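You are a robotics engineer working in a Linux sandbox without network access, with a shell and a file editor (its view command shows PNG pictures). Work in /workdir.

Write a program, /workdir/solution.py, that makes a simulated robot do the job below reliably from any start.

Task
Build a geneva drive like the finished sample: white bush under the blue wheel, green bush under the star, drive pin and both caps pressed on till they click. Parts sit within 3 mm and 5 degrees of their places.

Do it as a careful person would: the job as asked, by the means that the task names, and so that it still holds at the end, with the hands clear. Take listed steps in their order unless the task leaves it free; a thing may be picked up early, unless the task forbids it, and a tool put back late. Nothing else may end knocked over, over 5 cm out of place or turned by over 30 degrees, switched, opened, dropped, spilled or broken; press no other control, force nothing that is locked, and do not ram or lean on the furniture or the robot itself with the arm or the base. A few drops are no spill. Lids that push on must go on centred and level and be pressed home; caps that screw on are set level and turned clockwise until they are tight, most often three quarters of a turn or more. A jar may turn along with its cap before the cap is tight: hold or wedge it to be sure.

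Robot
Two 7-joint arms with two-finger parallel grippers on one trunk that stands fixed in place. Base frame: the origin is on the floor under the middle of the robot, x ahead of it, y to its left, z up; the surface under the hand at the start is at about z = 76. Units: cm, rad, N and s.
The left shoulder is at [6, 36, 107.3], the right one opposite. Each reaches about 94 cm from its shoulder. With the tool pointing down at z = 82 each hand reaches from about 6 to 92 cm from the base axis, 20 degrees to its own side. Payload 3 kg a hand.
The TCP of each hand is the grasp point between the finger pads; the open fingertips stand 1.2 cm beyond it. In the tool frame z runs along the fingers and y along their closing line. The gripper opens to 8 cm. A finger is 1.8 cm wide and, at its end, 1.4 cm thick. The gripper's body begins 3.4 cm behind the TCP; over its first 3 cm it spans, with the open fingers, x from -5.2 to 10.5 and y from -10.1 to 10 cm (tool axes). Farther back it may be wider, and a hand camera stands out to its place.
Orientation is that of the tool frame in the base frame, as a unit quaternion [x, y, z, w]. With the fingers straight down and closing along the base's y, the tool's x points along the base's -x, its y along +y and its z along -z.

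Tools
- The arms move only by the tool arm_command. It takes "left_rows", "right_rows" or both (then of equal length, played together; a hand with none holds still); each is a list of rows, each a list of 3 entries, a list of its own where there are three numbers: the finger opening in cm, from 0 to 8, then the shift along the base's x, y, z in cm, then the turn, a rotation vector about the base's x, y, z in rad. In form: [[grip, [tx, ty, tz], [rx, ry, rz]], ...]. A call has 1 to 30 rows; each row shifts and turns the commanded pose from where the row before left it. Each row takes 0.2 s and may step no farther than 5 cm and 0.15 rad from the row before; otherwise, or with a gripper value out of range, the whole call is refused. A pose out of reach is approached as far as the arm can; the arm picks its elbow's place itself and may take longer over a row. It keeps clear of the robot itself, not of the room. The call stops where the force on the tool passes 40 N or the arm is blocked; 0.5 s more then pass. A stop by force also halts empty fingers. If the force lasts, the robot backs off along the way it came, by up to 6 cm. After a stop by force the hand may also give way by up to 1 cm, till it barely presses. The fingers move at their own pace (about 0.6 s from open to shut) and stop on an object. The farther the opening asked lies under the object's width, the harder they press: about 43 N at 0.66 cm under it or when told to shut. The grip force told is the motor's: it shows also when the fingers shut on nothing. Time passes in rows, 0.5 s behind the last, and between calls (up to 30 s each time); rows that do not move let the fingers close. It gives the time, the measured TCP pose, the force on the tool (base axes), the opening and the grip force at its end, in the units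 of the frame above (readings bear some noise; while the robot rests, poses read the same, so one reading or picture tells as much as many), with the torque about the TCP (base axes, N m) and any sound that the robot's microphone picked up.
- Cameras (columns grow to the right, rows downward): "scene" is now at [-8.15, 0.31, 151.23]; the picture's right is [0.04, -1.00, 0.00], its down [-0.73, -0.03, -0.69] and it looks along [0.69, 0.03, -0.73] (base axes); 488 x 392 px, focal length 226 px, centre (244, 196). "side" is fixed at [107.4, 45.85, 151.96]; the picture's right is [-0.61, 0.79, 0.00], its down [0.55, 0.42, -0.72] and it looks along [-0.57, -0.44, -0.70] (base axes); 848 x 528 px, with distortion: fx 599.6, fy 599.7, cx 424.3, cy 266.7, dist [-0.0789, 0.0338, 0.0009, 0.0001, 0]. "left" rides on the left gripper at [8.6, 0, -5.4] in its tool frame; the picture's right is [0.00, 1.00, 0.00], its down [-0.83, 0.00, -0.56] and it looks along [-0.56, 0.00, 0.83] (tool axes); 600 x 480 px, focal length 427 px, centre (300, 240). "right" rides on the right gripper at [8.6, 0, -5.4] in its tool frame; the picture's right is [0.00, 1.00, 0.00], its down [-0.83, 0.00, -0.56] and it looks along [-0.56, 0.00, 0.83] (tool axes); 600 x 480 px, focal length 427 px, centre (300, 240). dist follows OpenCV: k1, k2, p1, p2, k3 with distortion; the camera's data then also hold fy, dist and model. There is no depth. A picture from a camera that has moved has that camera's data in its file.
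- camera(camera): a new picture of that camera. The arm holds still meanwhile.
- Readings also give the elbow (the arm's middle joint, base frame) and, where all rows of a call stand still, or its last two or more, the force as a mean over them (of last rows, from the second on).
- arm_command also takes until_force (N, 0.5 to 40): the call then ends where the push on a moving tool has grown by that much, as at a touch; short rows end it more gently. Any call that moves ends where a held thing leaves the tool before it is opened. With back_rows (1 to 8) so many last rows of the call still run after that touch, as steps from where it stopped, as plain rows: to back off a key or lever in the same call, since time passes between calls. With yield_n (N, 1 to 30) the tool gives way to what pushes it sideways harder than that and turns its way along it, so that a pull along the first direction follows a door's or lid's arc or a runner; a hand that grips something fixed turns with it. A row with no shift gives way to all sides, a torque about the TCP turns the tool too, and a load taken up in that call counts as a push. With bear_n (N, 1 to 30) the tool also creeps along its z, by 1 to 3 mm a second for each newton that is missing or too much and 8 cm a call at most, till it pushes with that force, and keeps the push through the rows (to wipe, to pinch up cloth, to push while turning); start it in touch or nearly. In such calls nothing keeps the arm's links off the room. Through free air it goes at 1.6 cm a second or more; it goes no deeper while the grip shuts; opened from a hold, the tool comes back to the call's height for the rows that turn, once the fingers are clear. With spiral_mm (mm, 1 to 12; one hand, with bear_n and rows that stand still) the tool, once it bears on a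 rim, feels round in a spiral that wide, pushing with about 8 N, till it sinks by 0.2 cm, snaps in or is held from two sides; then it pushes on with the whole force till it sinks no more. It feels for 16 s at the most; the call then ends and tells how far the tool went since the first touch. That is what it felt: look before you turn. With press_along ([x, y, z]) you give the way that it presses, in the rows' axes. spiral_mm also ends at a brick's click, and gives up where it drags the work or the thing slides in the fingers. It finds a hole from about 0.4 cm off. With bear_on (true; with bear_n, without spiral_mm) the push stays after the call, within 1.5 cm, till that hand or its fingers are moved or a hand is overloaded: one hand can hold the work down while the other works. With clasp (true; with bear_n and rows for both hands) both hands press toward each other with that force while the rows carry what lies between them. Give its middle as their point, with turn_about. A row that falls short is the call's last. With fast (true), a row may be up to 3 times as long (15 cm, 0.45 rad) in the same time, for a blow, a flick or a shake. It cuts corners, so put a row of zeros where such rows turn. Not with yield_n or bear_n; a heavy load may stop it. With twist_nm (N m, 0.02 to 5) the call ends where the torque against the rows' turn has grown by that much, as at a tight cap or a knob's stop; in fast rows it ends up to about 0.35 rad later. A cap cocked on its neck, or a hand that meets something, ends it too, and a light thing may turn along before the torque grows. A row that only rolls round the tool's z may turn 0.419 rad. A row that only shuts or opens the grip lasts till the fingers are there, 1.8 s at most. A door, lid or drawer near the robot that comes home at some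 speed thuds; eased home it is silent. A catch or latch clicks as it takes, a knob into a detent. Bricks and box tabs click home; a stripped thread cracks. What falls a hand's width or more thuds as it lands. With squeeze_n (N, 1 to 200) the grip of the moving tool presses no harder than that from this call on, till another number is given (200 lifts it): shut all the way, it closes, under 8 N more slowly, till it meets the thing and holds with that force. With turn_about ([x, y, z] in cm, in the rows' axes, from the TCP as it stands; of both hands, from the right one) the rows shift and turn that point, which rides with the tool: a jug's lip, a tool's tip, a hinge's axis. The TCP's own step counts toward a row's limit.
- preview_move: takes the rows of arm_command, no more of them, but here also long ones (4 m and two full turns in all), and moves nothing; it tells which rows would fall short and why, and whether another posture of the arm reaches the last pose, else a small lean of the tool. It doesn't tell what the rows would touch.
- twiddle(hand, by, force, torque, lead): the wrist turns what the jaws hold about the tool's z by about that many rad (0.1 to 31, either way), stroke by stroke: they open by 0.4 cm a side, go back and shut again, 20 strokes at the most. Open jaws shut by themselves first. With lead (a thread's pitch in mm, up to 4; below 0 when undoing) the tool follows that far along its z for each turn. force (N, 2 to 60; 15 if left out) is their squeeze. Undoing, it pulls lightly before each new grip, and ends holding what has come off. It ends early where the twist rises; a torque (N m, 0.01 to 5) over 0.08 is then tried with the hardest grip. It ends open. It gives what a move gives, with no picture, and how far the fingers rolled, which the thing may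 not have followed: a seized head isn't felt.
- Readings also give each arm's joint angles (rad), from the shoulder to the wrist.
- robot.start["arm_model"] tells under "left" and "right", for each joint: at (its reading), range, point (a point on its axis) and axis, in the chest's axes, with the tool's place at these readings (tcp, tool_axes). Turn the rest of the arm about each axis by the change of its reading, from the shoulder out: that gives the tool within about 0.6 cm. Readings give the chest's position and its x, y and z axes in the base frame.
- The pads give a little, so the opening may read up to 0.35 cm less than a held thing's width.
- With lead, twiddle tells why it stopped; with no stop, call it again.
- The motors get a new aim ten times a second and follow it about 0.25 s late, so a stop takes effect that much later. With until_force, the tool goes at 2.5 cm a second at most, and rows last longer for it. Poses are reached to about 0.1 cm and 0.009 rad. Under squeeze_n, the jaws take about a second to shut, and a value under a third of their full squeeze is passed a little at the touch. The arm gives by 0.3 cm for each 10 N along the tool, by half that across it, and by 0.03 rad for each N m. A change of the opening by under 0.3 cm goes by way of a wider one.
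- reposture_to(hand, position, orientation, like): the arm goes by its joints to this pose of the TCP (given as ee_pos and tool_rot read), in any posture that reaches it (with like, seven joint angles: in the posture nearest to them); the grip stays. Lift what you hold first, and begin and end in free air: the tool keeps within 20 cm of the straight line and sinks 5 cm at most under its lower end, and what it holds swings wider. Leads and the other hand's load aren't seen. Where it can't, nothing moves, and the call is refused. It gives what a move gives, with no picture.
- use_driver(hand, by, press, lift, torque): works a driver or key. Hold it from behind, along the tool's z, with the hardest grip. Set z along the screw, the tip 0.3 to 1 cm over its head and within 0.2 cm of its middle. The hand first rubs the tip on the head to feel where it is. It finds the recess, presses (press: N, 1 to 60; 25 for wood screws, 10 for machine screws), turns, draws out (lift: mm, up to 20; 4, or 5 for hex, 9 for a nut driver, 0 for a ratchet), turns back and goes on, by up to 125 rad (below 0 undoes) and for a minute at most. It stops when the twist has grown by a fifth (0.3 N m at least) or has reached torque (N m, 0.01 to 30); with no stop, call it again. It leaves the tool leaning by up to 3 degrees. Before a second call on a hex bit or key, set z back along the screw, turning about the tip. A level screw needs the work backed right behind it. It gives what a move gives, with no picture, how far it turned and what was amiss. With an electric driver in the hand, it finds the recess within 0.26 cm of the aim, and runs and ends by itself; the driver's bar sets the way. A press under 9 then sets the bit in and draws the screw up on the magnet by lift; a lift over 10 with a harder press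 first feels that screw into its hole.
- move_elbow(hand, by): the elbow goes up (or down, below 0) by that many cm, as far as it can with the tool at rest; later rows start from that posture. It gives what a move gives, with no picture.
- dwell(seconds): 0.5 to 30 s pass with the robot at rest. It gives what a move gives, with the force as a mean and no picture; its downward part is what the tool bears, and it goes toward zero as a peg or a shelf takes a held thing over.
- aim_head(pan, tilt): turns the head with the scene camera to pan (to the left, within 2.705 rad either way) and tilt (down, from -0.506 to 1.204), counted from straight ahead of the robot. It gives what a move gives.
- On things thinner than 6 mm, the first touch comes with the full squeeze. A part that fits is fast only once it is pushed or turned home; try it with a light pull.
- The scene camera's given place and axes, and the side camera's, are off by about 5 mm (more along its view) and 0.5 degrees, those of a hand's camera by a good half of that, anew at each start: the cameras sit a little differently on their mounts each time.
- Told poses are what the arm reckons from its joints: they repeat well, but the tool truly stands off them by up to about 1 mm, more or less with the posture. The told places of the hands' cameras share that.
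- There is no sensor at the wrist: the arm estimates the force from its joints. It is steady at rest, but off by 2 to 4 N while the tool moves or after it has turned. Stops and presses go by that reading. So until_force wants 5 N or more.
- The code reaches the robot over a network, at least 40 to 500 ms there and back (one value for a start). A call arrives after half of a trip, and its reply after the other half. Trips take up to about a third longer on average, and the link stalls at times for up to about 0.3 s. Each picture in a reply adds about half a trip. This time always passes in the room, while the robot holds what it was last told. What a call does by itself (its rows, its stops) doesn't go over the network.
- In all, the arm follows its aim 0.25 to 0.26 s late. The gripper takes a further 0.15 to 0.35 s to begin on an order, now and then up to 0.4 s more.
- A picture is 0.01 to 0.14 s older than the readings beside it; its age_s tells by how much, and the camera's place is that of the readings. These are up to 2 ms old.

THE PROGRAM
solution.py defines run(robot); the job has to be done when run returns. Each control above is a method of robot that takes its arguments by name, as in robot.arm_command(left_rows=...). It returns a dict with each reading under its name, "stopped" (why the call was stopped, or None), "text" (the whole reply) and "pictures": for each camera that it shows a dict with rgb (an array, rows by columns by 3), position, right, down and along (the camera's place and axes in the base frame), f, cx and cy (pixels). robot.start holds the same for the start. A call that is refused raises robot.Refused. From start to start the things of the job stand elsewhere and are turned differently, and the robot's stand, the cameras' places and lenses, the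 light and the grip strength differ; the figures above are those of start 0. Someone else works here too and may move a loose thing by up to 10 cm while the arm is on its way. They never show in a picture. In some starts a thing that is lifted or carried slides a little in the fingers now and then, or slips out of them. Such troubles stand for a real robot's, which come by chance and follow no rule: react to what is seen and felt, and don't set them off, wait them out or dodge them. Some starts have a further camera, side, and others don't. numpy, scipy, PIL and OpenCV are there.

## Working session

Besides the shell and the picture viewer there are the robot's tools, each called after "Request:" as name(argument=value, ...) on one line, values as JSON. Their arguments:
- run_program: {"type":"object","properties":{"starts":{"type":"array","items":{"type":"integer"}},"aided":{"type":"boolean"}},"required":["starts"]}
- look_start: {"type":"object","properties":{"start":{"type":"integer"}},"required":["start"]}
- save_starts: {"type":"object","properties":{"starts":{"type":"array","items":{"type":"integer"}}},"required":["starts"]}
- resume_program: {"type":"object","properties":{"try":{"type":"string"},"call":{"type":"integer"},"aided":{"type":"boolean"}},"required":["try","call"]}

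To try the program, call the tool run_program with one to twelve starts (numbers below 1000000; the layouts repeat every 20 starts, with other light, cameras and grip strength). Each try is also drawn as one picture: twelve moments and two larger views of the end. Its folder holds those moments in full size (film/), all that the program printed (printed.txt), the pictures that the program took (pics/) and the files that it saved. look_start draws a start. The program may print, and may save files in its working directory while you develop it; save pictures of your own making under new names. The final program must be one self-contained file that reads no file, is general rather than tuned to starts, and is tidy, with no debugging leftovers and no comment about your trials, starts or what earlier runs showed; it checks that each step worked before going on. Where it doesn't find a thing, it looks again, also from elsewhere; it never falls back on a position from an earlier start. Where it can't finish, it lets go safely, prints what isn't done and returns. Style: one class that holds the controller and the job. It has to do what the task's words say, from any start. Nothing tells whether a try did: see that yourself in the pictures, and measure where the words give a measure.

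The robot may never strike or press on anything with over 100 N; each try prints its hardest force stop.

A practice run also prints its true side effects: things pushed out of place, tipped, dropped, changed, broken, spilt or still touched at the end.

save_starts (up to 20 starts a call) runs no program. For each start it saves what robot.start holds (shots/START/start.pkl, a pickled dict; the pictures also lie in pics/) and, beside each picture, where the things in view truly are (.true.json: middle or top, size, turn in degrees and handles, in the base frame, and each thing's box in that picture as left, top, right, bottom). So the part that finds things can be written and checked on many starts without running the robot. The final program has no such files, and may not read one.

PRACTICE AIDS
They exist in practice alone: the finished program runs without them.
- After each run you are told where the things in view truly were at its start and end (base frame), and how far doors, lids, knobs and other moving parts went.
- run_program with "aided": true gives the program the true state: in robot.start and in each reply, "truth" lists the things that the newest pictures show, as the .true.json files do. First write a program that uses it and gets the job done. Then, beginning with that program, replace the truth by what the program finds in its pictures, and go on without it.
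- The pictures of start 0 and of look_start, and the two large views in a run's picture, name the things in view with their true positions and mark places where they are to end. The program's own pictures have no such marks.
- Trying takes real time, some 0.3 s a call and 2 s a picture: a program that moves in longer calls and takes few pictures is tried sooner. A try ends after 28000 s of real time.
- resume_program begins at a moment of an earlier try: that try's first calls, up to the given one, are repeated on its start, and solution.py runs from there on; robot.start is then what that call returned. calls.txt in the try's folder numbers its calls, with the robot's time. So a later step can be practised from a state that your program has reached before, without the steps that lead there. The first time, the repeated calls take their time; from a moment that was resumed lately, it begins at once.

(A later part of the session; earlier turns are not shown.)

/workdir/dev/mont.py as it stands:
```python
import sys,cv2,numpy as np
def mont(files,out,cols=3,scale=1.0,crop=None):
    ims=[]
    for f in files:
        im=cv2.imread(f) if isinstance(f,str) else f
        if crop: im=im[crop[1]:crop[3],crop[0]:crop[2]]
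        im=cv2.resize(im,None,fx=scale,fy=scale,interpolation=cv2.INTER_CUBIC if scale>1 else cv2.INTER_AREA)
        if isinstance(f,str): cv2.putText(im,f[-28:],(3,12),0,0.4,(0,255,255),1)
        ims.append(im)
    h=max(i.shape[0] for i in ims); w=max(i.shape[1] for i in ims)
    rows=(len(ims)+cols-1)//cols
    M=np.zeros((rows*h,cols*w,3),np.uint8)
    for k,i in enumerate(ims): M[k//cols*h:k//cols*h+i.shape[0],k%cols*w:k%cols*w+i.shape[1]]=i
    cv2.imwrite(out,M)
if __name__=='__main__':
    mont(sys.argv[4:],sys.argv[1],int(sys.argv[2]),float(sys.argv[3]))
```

```bash
cd /workdir; python3 - <<'E'
import re
t=open('runs/003_start2/printed.txt').read().split('\n')
o=[]
for l in t:
    l=re.sub(r"'size': \[.*?\], |, 'box': \[.*?\]|'name': |'centre': |'foot_top_z': ",'',l); l=re.sub(r' T \[.*?\]','',l).replace(' None {}','').replace(', ',',')
    o.append(l[:230])
print('\n'.join(o[:165]))
E
```

```text
small 1.4 [50.92,24.89,102.55] [0.0,1.0,0.0,0.0] F [0.0,-0.1,0.1] w 8.0 0.1
small 2.5 [50.92,24.89,102.55] [0.0,1.0,0.0,0.0] F [-0.1,-0.1,0.1] w 8.0 0.1
small 3.6 [50.92,24.89,102.55] [0.0,1.0,0.0,0.0] F [-0.2,-0.4,0.4] w 8.0 0.0
small 4.6 [51.04,24.88,102.54] [0.0,1.0,0.0,0.0] F [-0.6,-0.2,0.5] w 8.0 0.1
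small 5.7 [51.04,24.88,102.55] [0.0,1.0,0.0,0.0] F [-0.8,0.2,0.7] w 8.0 0.1
small 6.7 [51.04,24.88,102.55] [0.0,1.0,0.0,0.0] F [-0.5,0.4,1.2] w 8.0 0.1
zero 7.8 [51.04,24.88,102.55] [0.0,1.0,0.0,0.0] F [-0.5,0.5,1.2] w 8.0 0.0
zero 8.8 [51.04,24.88,102.55] [0.0,1.0,0.0,0.0] F [-0.5,0.3,1.1] w 8.0 0.1
zero 9.9 [51.04,24.88,102.55] [0.0,1.0,0.0,0.0] F [-0.4,0.2,1.0] w 8.0 0.0
big 11.2 [57.11,24.88,102.58] [0.001,1.0,0.0,-0.001] F [-0.6,0.5,-0.8] w 8.0 0.0
zero 12.6 [57.07,24.88,102.54] [0.001,1.0,0.0,0.0] F [-0.2,0.9,-1.1] w 8.0 0.0
big 13.9 [51.03,24.83,102.49] [0.0,1.0,0.0,0.002] F [-0.8,1.1,-1.3] w 8.0 0.1
zero 15.3 [51.05,24.83,102.51] [0.0,1.0,0.0,0.0] F [-1.1,1.7,-1.2] w 8.0 0.1
big 16.6 [57.01,24.95,102.54] [0.001,1.0,0.0,-0.001] F [-0.4,0.1,0.5] w 8.0 0.1
zero 18.0 [56.97,24.93,102.52] [0.0,1.0,0.0,0.0] F [-0.1,-0.1,0.8] w 8.0 0.0
big 19.3 [51.06,24.84,102.5] [0.0,1.0,0.0,0.002] F [-0.7,1.6,0.0] w 8.0 0.1
zero 20.8 [51.04,24.84,102.53] [0.0,1.0,0.0,0.0] F [-1.2,-0.1,0.1] w 8.0 0.1
## {'short bush',[52.0,1.9,76.5],'yaw': 149.0,'tilt': 0,[76.0,77.0]}
at 31.4 [52.01,1.81,77.3] [0.0,1.0,0.002,0.001] F [-1.3,0.4,-0.3] w 4.0 0.1
at 32.6 [51.99,1.94,77.44] [0.0,1.0,0.002,0.001] F [-0.8,0.6,-0.4] w 4.0 0.1
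grip 34.7 [51.97,1.91,77.43] [0.001,1.0,-0.001,0.001] F [-1.0,0.5,-0.5] w 2.08 25.4
lift 37.3 [52.08,1.94,89.28] [0.0,1.0,-0.001,0.0] F [-0.4,1.0,-0.1] w 2.08 25.0
over 43.5 [65.82,6.49,84.85] [0.708,0.706,-0.001,-0.001] F [-3.4,0.7,0.1] w 2.08 25.2
[{'short bush',[65.8,6.5,83.9],'yaw': 59.0,'tilt': 0,[83.4,84.4]}]
 dn 46.3 [65.83,6.46,83.97] [0.708,0.706,-0.001,-0.001] F [-1.7,-1.6,0.1] w 2.08 25.3
 dn 48.4 [65.75,6.48,83.3] [0.705,0.71,0.002,0.002] F [0.7,-0.4,-2.0] w 2.08 25.0
 dn 50.6 [65.76,6.48,82.45] [0.708,0.706,-0.001,-0.001] F [0.0,0.6,2.7] w 2.08 25.2
 dn 52.9 [65.79,6.48,81.61] [0.708,0.706,-0.001,-0.001] F [0.1,-0.4,-1.5] w 2.08 25.3
 dn 55.0 [65.83,6.48,80.89] [0.708,0.707,0.001,0.001] F [-2.7,-1.3,0.4] w 2.08 25.0
 dn 57.2 [65.81,6.5,80.02] [0.705,0.71,0.001,0.001] F [-0.3,2.2,-1.9] w 2.08 25.5
 dn 58.7 [65.81,6.48,79.93] [0.708,0.706,0.001,0.001] F [0.5,-0.8,0.7] w 2.08 25.3
[{'short bush',[65.8,6.5,79.0],'yaw': 59.0,'tilt': 0,[78.5,79.5]}]
[{'short bush',[65.8,6.5,78.6],'yaw': 59.0,'tilt': 0,[78.1,79.1]}]
## {'drive wheel',[53.4,-20.1,77.5],'yaw': 34.0,'tilt': 0,[76.0,78.9]}
at 75.2 [53.38,-20.08,79.18] [-0.006,1.0,-0.001,0.003] F [0.5,-1.9,0.6] w 4.0 0.1
at 76.4 [53.4,-20.09,79.18] [-0.006,1.0,0.0,-0.002] F [1.3,-1.0,0.0] w 4.0 0.0
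grip 78.5 [53.39,-20.08,79.18] [-0.006,1.0,0.0,-0.002] F [0.7,-1.0,0.5] w 1.55 25.5
lift 81.1 [53.4,-20.07,91.09] [-0.006,1.0,0.0,-0.003] F [0.6,-0.5,-1.3] w 1.55 24.6
over 87.9 [65.78,6.47,86.65] [-0.475,0.88,0.0,-0.001] F [-1.7,-0.1,1.7] w 1.55 25.6
[{'drive wheel',[65.8,6.5,84.9],'yaw': 90.0,'tilt': 0,[83.5,86.4]}]
 dn 90.7 [65.85,6.51,85.92] [-0.475,0.88,0.0,-0.002] F [0.2,-1.8,0.6] w 1.55 25.3
 dn 93.0 [65.8,6.52,85.02] [-0.475,0.88,-0.002,0.003] F [-1.1,-0.7,-1.5] w 1.55 24.8
 dn 95.0 [65.82,6.52,84.37] [-0.475,0.88,-0.001,0.0] F [4.0,-1.0,2.3] w 1.55 24.7
 dn 97.3 [65.81,6.51,83.33] [-0.475,0.88,0.0,-0.001] F [0.3,-2.2,1.2] w 1.55 25.3
 dn 99.3 [65.83,6.52,82.71] [-0.471,0.882,0.003,0.001] F [0.9,-0.3,-0.9] w 1.55 25.0
 dn 101.2 [65.8,6.54,82.33] [-0.475,0.88,-0.001,0.0] F [1.7,-0.1,0.1] w 1.55 24.8
[{'drive wheel',[65.8,6.5,80.6],'yaw': 90.0,'tilt': 1,[79.1,82.1]}]
[{'drive wheel',[65.8,6.5,80.5],'yaw': 90.0,'tilt': 0,[79.1,82.0]}]
## {'long bush',[45.9,0.8,77.0],'yaw': 76.0,'tilt': 0,[76.0,78.0]}
at 117.3 [45.89,0.8,77.93] [-0.003,1.0,0.0,0.003] F [4.9,-0.6,2.7] w 4.0 0.1
at 118.6 [45.92,0.81,77.94] [0.002,1.0,0.0,-0.002] F [4.0,-0.8,1.9] w 4.0 0.1
grip 120.8 [45.92,0.81,77.89] [0.002,1.0,0.0,-0.002] F [4.4,-0.3,1.9] w 2.11 25.5
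lift 123.6 [45.91,0.82,89.94] [0.001,1.0,0.0,-0.002] F [3.6,-0.6,0.6] w 2.11 25.1
over 129.9 [65.8,-0.51,85.35] [0.708,0.706,-0.002,0.001] F [0.9,0.2,0.6] w 2.11 24.8
[{'long bush',[65.8,-0.5,84.5],'yaw': -14.0,'tilt': 0,[83.4,85.5]}]
 dn 132.5 [65.78,-0.49,84.62] [0.708,0.706,-0.002,0.001] F [-1.0,-1.4,0.2] w 2.11 25.5
 dn 134.7 [65.8,-0.52,83.76] [0.707,0.708,0.002,-0.002] F [0.7,-0.1,0.6] w 2.11 25.1
 dn 136.8 [65.79,-0.49,83.03] [0.707,0.708,0.002,-0.002] F [0.5,0.3,-0.1] w 2.11 25.3
 dn 139.0 [65.8,-0.52,82.18] [0.706,0.708,-0.002,0.001] F [-0.4,-0.2,-0.1] w 2.11 25.4
 dn 141.1 [65.8,-0.47,81.41] [0.71,0.705,-0.002,0.001] F [-1.0,-0.1,0.3] w 2.11 25.0
 dn 143.3 [65.82,-0.46,80.63] [0.706,0.708,0.001,-0.002] F [-0.5,-1.3,-0.1] w 2.11 25.3
 dn 145.2 [65.79,-0.51,80.19] [0.706,0.708,0.004,0.001] F [0.2,1.0,-0.1] w 2.11 24.8
[{'long bush',[65.8,-0.5,79.3],'yaw': -13.0,'tilt': 0,[78.3,80.3]}]
[{'long bush',[65.8,-0.5,79.1],'yaw': -13.0,'tilt': 0,[78.1,80.1]}]
## {'star wheel',[67.6,-16.4,77.0],'yaw': 91.0,'tilt': 0,[76.0,77.9]}
at 161.2 [67.6,-16.37,78.18] [-0.249,0.968,0.0,-0.001] F [0.1,0.8,0.5] w 3.94 0.0
at 162.4 [67.61,-16.38,78.19] [-0.253,0.968,0.0,0.0] F [-1.5,1.3,-1.1] w 3.94 0.1
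grip 164.5 [67.65,-16.41,78.19] [-0.253,0.968,0.0,-0.001] F [-0.6,0.8,-1.0] w 2.08 25.0
lift 167.1 [67.52,-16.43,90.09] [-0.253,0.968,0.0,-0.001] F [-1.1,0.8,0.0] w 2.08 24.6
over 172.9 [65.77,-0.46,85.64] [-0.243,0.97,0.004,0.0] F [0.1,0.2,-0.4] w 2.08 25.1
[{'star wheel',[65.7,-0.5,84.4],'yaw': 90.0,'tilt': 0,[83.4,85.4]}]
 dn 175.5 [65.84,-0.5,84.84] [-0.244,0.97,-0.002,0.002] F [0.6,1.5,-1.2] w 2.08 25.8
 dn 177.6 [65.84,-0.5,84.07] [-0.244,0.97,-0.001,-0.002] F [-1.6,0.4,0.6] w 2.08 25.2
 dn 179.8 [65.81,-0.51,83.33] [-0.244,0.97,-0.001,-0.001] F [5.1,0.4,-0.6] w 2.08 24.9
 dn 182.1 [65.8,-0.5,82.44] [-0.24,0.971,0.001,0.001] F [1.9,0.2,-1.3] w 2.08 25.2
 dn 183.5 [65.83,-0.47,82.32] [-0.245,0.97,0.001,0.002] F [2.6,-0.7,0.5] w 2.08 24.7
[{'star wheel',[65.8,-0.5,81.0],'yaw': 91.0,'tilt': 0,[80.1,82.0]}]
[{'star wheel',[65.8,-0.5,81.0],'yaw': 90.0,'tilt': 0,[80.1,82.0]}]
## {'drive pin',[57.0,22.8,78.2],'yaw': -93.0,'tilt': 0,[76.0,80.4]}
at 198.2 [57.0,22.83,79.59] [-0.001,1.0,0.001,0.0] F [4.5,1.0,-0.7] w 4.0 0.0
at 199.5 [57.01,22.8,79.62] [0.0,1.0,-0.003,0.0] F [5.2,1.9,-1.0] w 4.0 0.0
grip 201.8 [57.01,22.81,79.63] [0.0,1.0,-0.003,0.0] F [5.2,2.1,-1.3] w 1.64 24.4
lift 204.1 [57.02,22.78,88.4] [0.0,1.0,-0.003,0.0] F [4.5,1.1,-0.9] w 1.64 25.3
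over 210.3 [65.78,10.0,83.92] [0.708,0.706,0.003,-0.001] F [0.3,1.1,-1.8] w 1.64 24.7
[{'drive pin',[65.8,10.0,82.5],'yaw': 176.0,'tilt': 0,[80.3,84.7]}]
 dn 212.3 [65.79,9.98,83.79] [0.708,0.706,0.003,-0.001] F [0.8,1.6,-0.8] w 1.64 24.7
 dn 213.8 [65.78,9.98,83.71] [0.708,0.706,0.003,-0.001] F [0.4,1.8,-1.9] w 1.64 24.9
 dn 215.2 [65.79,9.98,83.61] [0.708,0.706,0.003,-0.001] F [0.9,1.9,-1.7] w 1.64 25.0
 dn 216.7 [65.81,9.97,83.51] [0.708,0.706,0.003,-0.001] F [0.5,0.7,-0.3] w 1.64 25.4
 dn 218.1 [65.79,9.95,83.42] [0.708,0.706,0.003,-0.001] F [0.8,1.5,0.8] w 1.64 25.2
 dn 219.6 [65.8,9.92,83.33] [0.708,0.706,0.003,-0.001] F [1.2,2.0,1.9] w 1.64 24.8
 dn 221.1 [65.81,9.92,83.31] [0.708,0.706,0.002,-0.001] F [0.9,2.2,3.5] w 1.64 25.3
 dn 222.5 [65.86,9.92,83.28] [0.708,0.706,0.003,-0.001] F [0.3,2.1,5.2] w 1.64 25.2
 dn 224.0 [65.87,9.94,83.19] [0.708,0.706,0.003,-0.001] F [-0.4,2.0,6.7] w 1.64 25.2
 dn 225.4 [65.88,9.94,83.16] [0.708,0.706,0.002,-0.002] F [1.5,1.8,8.0] w 1.64 25.0
 dn 226.9 [65.92,9.94,83.1] [0.708,0.706,0.002,-0.002] F [1.2,2.5,9.2] w 1.64 25.1
 dn 228.3 [65.9,9.94,82.9] [0.707,0.707,0.002,-0.002] F [0.9,1.3,8.6] w 1.64 24.4
 dn 229.8 [65.93,9.94,82.8] [0.708,0.706,0.002,-0.002] F [0.6,0.9,8.5] w 1.64 25.1 None {'heard': 'snap'}
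 dn 231.2 [65.93,9.94,82.76] [0.708,0.706,0.002,-0.002] F [-0.2,0.9,9.9] w 1.64 24.8
 dn 232.7 [65.95,9.94,82.75] [0.708,0.706,0.002,-0.002] F [-0.7,1.3,12.3] w 1.64 25.0
 dn 234.2 [65.98,9.91,82.73] [0.708,0.706,0.002,-0.002] F [-1.3,1.6,13.9] w 1.64 24.9
 dn 235.6 [65.98,9.91,82.72] [0.708,0.707,0.003,-0.001] F [0.1,1.9,15.5] w 1.64 24.4
 dn 237.1 [65.98,9.91,82.72] [0.708,0.707,0.003,-0.001] F [-0.3,2.3,17.7] w 1.64 25.0
 dn 238.6 [66.0,9.9,82.71] [0.708,0.707,0.003,-0.001] F [-0.8,2.3,19.5] w 1.64 24.2
 dn 240.0 [66.03,9.9,82.69] [0.708,0.707,0.003,-0.001] F [-0.6,2.9,21.7] w 1.64 25.2
 dn 241.5 [66.07,9.88,82.66] [0.708,0.707,0.004,0.0] F [-0.6,3.5,23.2] w 1.64 24.5
 dn 242.9 [66.08,9.88,82.65] [0.708,0.706,0.004,0.001] F [-0.1,3.6,24.6] w 1.64 25.3
[{'drive pin',[66.1,9.9,81.3],'yaw': 176.0,'tilt': 0,[79.1,83.5]}]
[{'drive pin',[66.1,9.9,81.4],'yaw': 176.0,'tilt': 1,[79.2,83.6]}]
## {'shaft cap',[52.0,7.4,76.7],'yaw': -15.0,'tilt': 0,[76.0,77.5]}
at 256.6 [51.96,7.4,77.29] [0.001,1.0,0.0,-0.001] F [5.8,1.0,0.8] w 4.03 0.1
at 257.9 [51.98,7.42,77.3] [-0.002,1.0,-0.001,0.003] F [5.6,2.0,-1.0] w 4.03 0.1
grip 259.9 [51.98,7.42,77.3] [-0.002,1.0,0.0,0.003] F [5.5,2.0,-1.0] w 1.71 24.8
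lift 262.7 [52.01,7.38,89.44] [-0.002,1.0,0.0,0.002] F [5.0,1.9,-1.5] w 1.71 25.0
over 269.0 [65.8,6.49,84.78] [0.708,0.706,-0.001,0.001] F [2.1,2.4,-0.4] w 1.71 24.7
[{'shaft cap',[65.8,6.5,84.2],'yaw': -105.0,'tilt': 0,[83.5,85.0]},{'shaft cap',[68.8,16.6,76.7],'yaw': -11.0,'tilt': 0,[76.0,77.5]}]
 dn 271.0 [65.82,6.52,84.67] [0.708,0.706,-0.001,0.001] F [2.3,1.8,-1.0] w 1.71 25.2
 dn 272.4 [65.79,6.49,84.57] [0.708,0.706,-0.001,0.001] F [2.8,1.7,-1.2] w 1.71 25.5
 dn 273.9 [65.82,6.51,84.44] [0.708,0.706,-0.001,0.001] F [2.1,0.9,-1.2] w 1.71 24.8
 dn 275.4 [65.83,6.5,84.35] [0.708,0.706,-0.001,0.001] F [2.2,1.3,-0.8] w 1.71 24.7
 dn 276.8 [65.83,6.53,84.21] [0.708,0.706,-0.001,0.001] F [2.0,1.4,-0.4] w 1.71 25.0
 dn 278.3 [65.84,6.5,84.12] [0.708,0.706,0.0,0.0] F [1.1,1.5,-0.9] w 1.71 25.4
 dn 279.7 [65.8,6.49,83.98] [0.708,0.706,-0.001,0.001] F [0.0,1.4,-0.8] w 1.71 24.6
 dn 281.2 [65.8,6.51,83.87] [0.708,0.706,-0.001,0.001] F [0.1,1.2,-0.9] w 1.71 24.9
 dn 282.7 [65.79,6.5,83.76] [0.708,0.706,-0.001,0.001] F [0.4,0.6,-1.3] w 1.71 24.2
 dn 284.1 [65.78,6.49,83.64] [0.708,0.706,-0.001,0.001] F [1.3,1.1,-0.6] w 1.71 24.8
 dn 285.6 [65.8,6.47,83.51] [0.708,0.706,0.0,0.0] F [0.6,1.4,-0.6] w 1.71 25.1
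 dn 287.1 [65.8,6.47,83.5] [0.708,0.706,-0.001,0.001] F [0.8,1.2,1.9] w 1.71 24.7
 dn 288.5 [65.81,6.46,83.49] [0.708,0.706,-0.001,0.001] F [0.6,1.4,4.4] w 1.71 24.4
 dn 290.0 [65.82,6.47,83.48] [0.708,0.706,0.0,0.001] F [-0.3,0.4,8.4] w 1.71 25.0
 dn 291.4 [65.78,6.47,83.38] [0.708,0.706,-0.001,0.001] F [-2.6,2.3,9.6] w 1.71 25.0 None {'heard': 'snap'}
 dn 292.9 [65.78,6.46,83.37] [0.708,0.706,0.0,0.001] F [-2.2,0.8,10.5] w 1.71 25.0
 dn 294.4 [65.79,6.48,83.34] [0.709,0.705,0.001,0.002] F [-2.9,1.8,11.8] w 1.74 25.0
 dn 295.8 [65.81,6.48,83.29] [0.708,0.706,0.001,0.002] F [-4.1,5.3,14.3] w 1.74 24.8
 dn 297.3 [65.81,6.48,83.25] [0.708,0.706,0.001,0.002] F [-3.8,5.4,14.8] w 1.74 24.9
 dn 298.7 [65.8,6.46,83.17] [0.708,0.706,0.001,0.002] F [-4.1,5.7,16.3] w 1.74 24.9
 dn 300.2 [65.8,6.45,83.12] [0.708,0.706,0.001,0.002] F [-3.6,3.8,17.9] w 1.74 24.5
 dn 301.7 [65.77,6.44,83.05] [0.708,0.706,0.001,0.002] F [-4.3,4.9,19.8] w 1.74 25.1
[{'shaft cap',[65.8,6.5,82.9],'yaw': -103.0,'tilt': 0,[82.1,83.6]},{'shaft cap',[68.8,16.6,76.7],'yaw': -11.0,'tilt': 0,[76.0,77.5]}]
[{'shaft cap',[65.8,6.5,82.9],'yaw': -103.0,'tilt': 0,[82.1,83.6]},{'shaft cap',[68.8,16.6,76.7],'yaw': -11.0,'tilt': 0,[76.0,77.5]}]
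## {'shaft cap',[68.8,16.6,76.7],'yaw': -11.0,'tilt': 0,[76.0,77.5]}
at 314.7 [68.83,16.54,77.47] [0.002,1.0,-0.005,0.001] F [3.4,3.3,4.5] w 4.03 0.1
at 316.0 [68.86,16.57,77.49] [0.0,1.0,-0.002,0.0] F [2.2,3.1,6.7] w 4.03 0.1
grip 318.0 [68.87,16.57,77.39] [-0.002,1.0,-0.004,0.001] F [4.0,1.4,5.0] w 1.74 25.0
lift 320.6 [68.76,16.71,89.18] [-0.005,1.0,0.003,0.0] F [3.2,2.2,-0.8] w 1.74 25.0
over 326.8 [65.83,-0.55,84.82] [0.709,0.705,0.001,-0.003] F [1.7,1.0,-1.0] w 1.74 24.7
[{'shaft cap',[65.8,6.5,82.9],'yaw': -103.0,'tilt': 0,[82.1,83.6]},{'shaft cap',[65.8,-0.5,84.2],'yaw': -101.0,'tilt': 1,[83.4,84.9]}]
 dn 328.8 [65.82,-0.57,84.71] [0.709,0.705,0.001,-0.003] F [1.5,0.9,-0.4] w 1.74 25.0
 dn 330.2 [65.81,-0.55,84.6] [0.709,0.705,0.001,-0.003] F [1.0,0.8,-0.5] w 1.74 25.0
 dn 331.7 [65.79,-0.57,84.52] [0.709,0.705,0.001,-0.003] F [1.3,1.0,-0.8] w 1.74 24.7
 dn 333.1 [65.81,-0.55,84.37] [0.709,0.705,0.001,-0.003] F [1.3,0.6,0.4] w 1.74 24.9
 dn 334.6 [65.83,-0.54,84.27] [0.709,0.705,0.001,-0.003] F [0.9,0.3,0.3] w 1.74 25.1
 dn 336.1 [65.82,-0.55,84.17] [0.709,0.705,0.001,-0.003] F [1.4,1.2,-0.1] w 1.74 25.1
 dn 337.5 [65.81,-0.56,84.03] [0.709,0.705,0.0,-0.003] F [0.7,1.4,-0.8] w 1.74 24.9
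 dn 339.0 [65.8,-0.57,83.94] [0.709,0.705,0.0,-0.003] F [0.8,1.4,-0.4] w 1.74 24.6
 dn 340.4 [65.81,-0.56,83.81] [0.709,0.705,0.0,-0.003] F [0.8,1.8,-0.7] w 1.74 25.0
 dn 341.9 [65.78,-0.57,83.71] [0.709,0.705,0.0,-0.003] F [0.9,2.0,-0.8] w 1.74 25.1
 dn 343.4 [65.81,-0.58,83.61] [0.709,0.705,0.0,-0.003] F [0.5,2.5,0.3] w 1.74 25.3
 dn 344.8 [65.82,-0.59,83.6] [0.709,0.705,0.0,-0.003] F [0.0,3.3,2.7] w 1.74 24.8
 dn 346.3 [65.82,-0.59,83.6] [0.71,0.705,0.001,-0.002] F [-0.6,2.6,4.2] w 1.74 24.8
 dn 347.7 [65.83,-0.6,83.59] [0.709,0.705,0.001,-0.002] F [-1.8,4.3,6.3] w 1.74 25.2
 dn 349.2 [65.83,-0.6,83.58] [0.71,0.705,0.001,-0.002] F [-2.0,3.4,8.1] w 1.74 24.9
 dn 350.6 [65.78,-0.57,83.48] [0.71,0.705,0.001,-0.002] F [-2.7,4.0,10.3] w 1.74 25.7 None {'heard': 'snap'}
 dn 352.1 [65.78,-0.58,83.47] [0.71,0.705,0.001,-0.001] F [-4.6,5.1,16.1] w 1.74 24.9
 dn 353.6 [65.78,-0.58,83.45] [0.709,0.705,0.001,-0.001] F [-3.4,4.5,14.8] w 1.74 24.9
```

View /workdir/runs/003_start2/film.png

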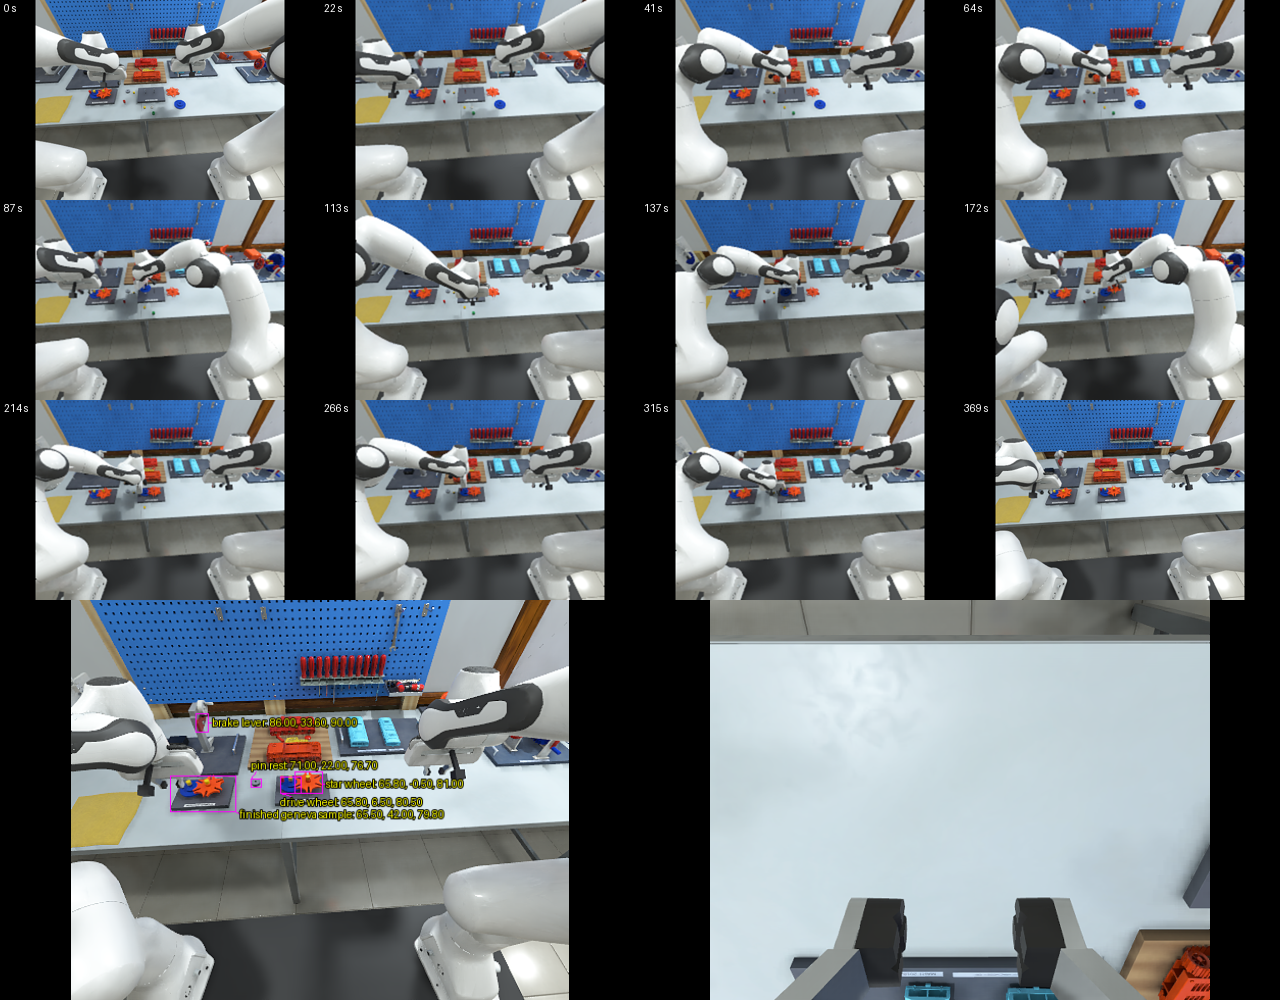

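```bash
cd /workdir; ls runs/003_start2/ | head -50 | tr '\n' ' '; python3 - <<'E'
import sys,glob,pickle,cv2; sys.path.insert(0,'dev')
from mont import mont
def L(p): return [pickle.load(open(f,'rb'))['rgb'][...,::-1].copy() for f in sorted(glob.glob(p))]
mont(L('runs/003_start2/shot*over.pkl')[:6],'dev/m.png',3)
mont(L('runs/003_start2/shot*done.pkl')[:6],'dev/m2.png',3,0.8)
ims=[cv2.imread(f'shots/{i}/pics/000_side.png')[:330] for i in (2,4,8,13)]
mont(ims,'dev/m3.png',2,1.1)
E
```

```text
calls.txt film film.png pics printed.txt shot_001_pre.pkl shot_002_grip.pkl shot_003_over.pkl shot_004_in.pkl shot_005_done.pkl shot_006_pre.pkl shot_007_grip.pkl shot_008_over.pkl shot_009_in.pkl shot_010_done.pkl shot_011_pre.pkl shot_012_grip.pkl shot_013_over.pkl shot_014_in.pkl shot_015_done.pkl shot_016_pre.pkl shot_017_grip.pkl shot_018_over.pkl shot_019_in.pkl shot_020_done.pkl shot_021_pre.pkl shot_022_grip.pkl shot_023_over.pkl shot_024_in.pkl shot_025_done.pkl shot_026_pre.pkl shot_027_grip.pkl shot_028_over.pkl shot_029_in.pkl shot_030_done.pkl shot_031_pre.pkl shot_032_grip.pkl shot_033_over.pkl shot_034_in.pkl shot_035_done.pkl solution.py 
```

View /workdir/dev/m.png

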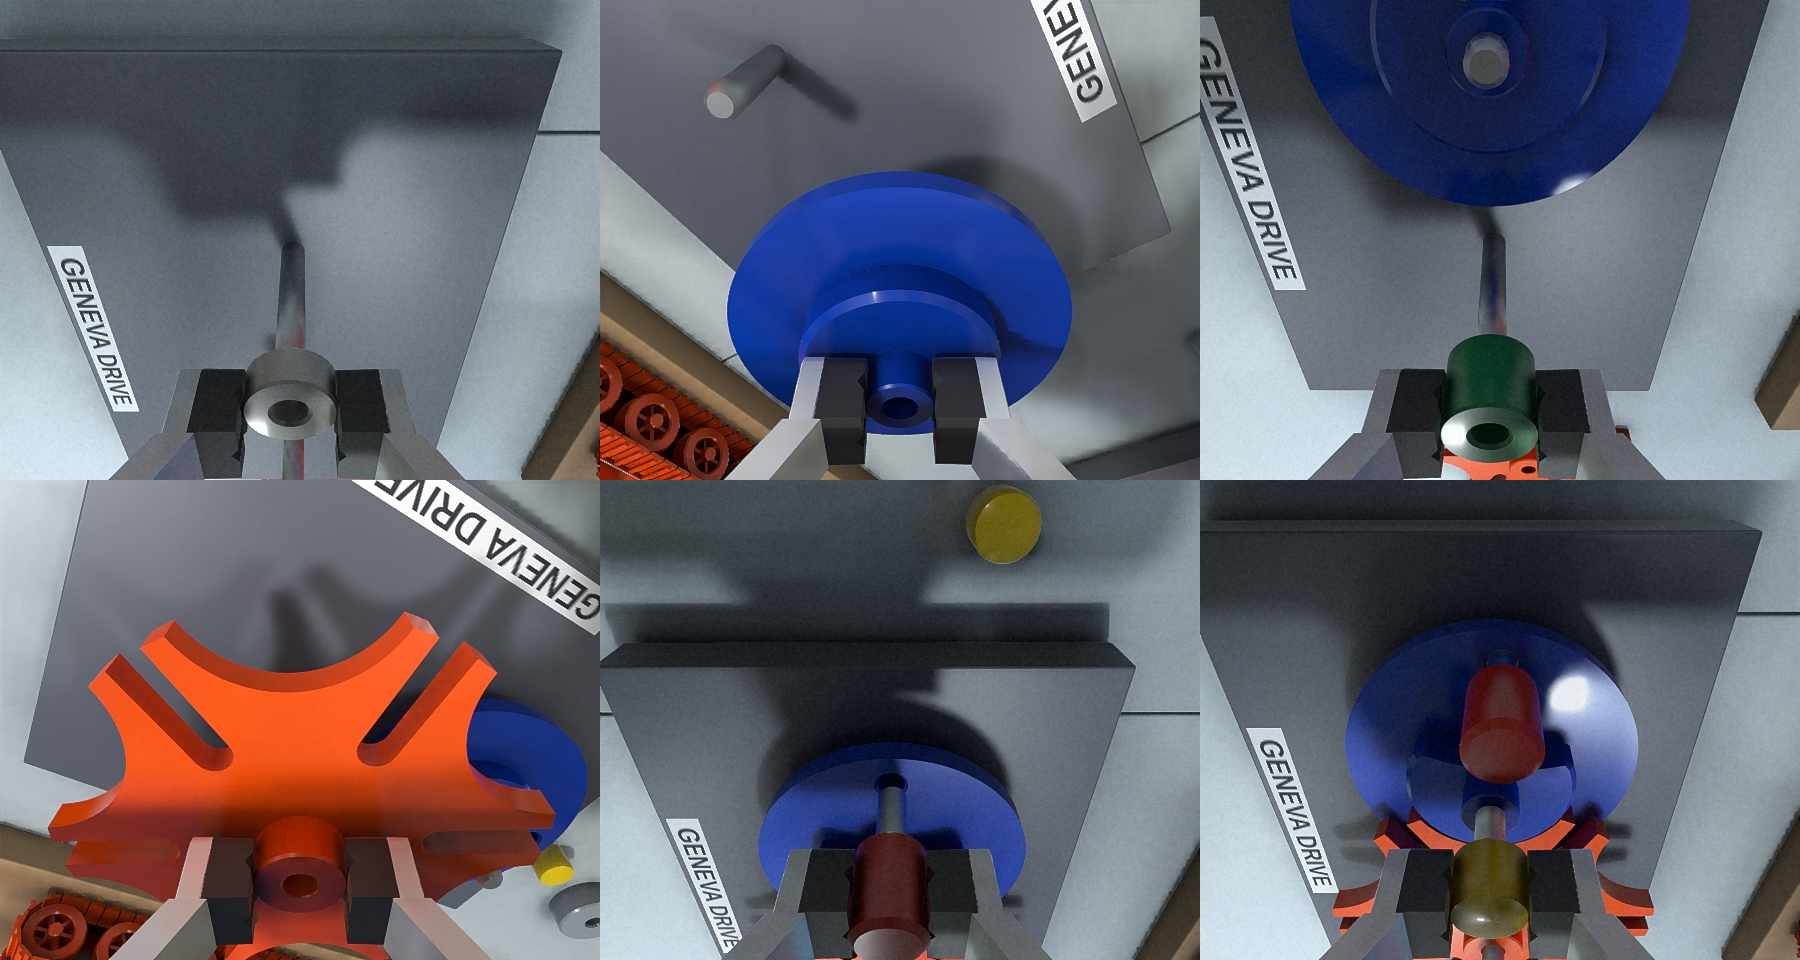

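View /workdir/dev/m3.png

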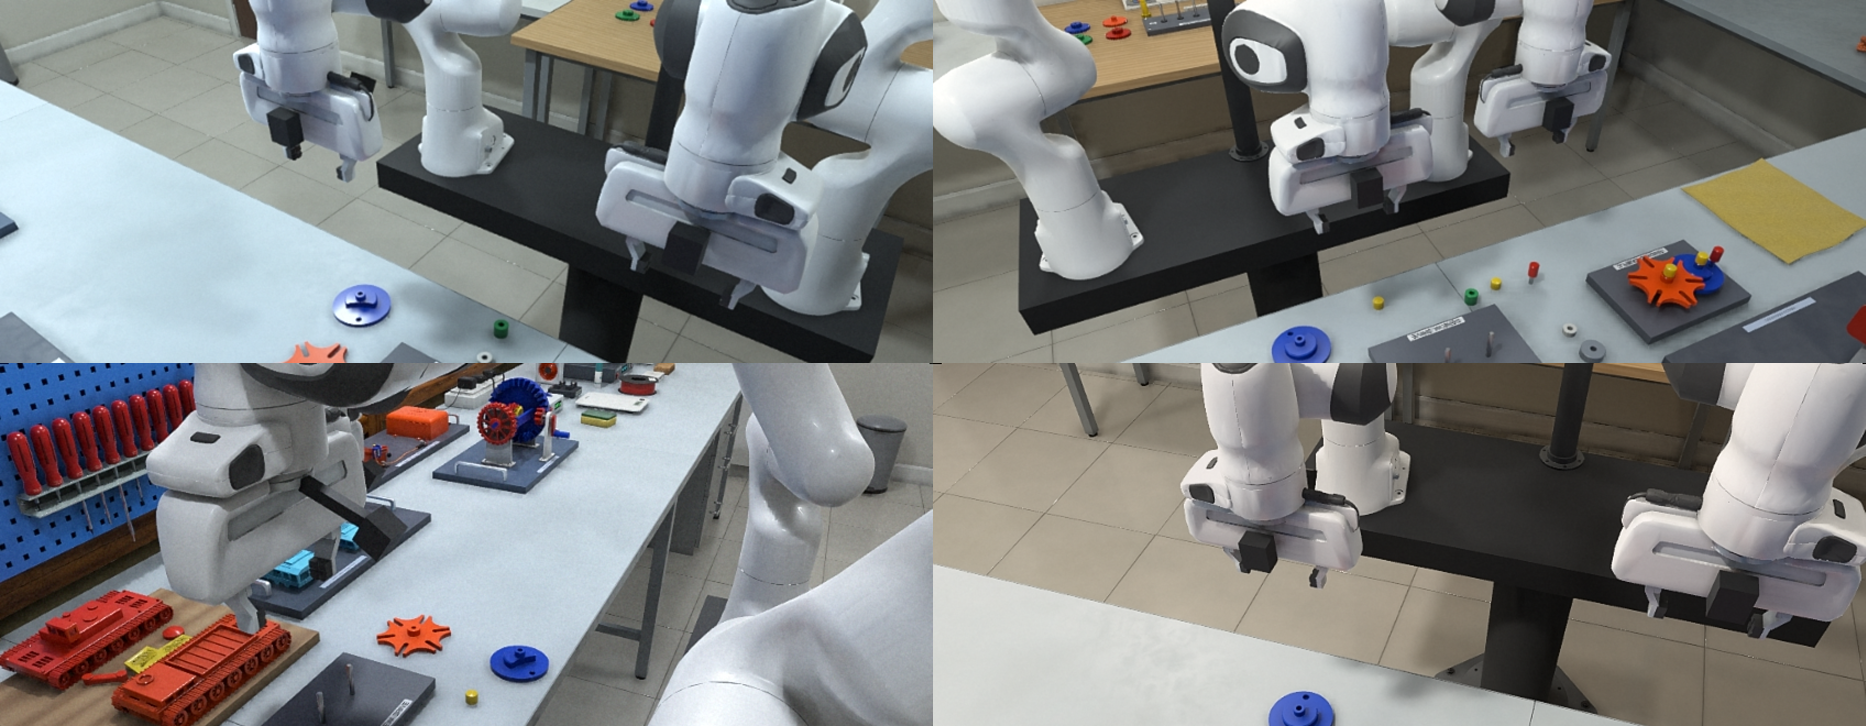

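```bash
cd /workdir; python3 dev/mont.py dev/m.png 5 0.65 shots/{0,1,2,3,4,5,6,7,8,9,10,11,12,13,14,15,16,17,18,19}/pics/000_left.png
```

```text
(no output)
```

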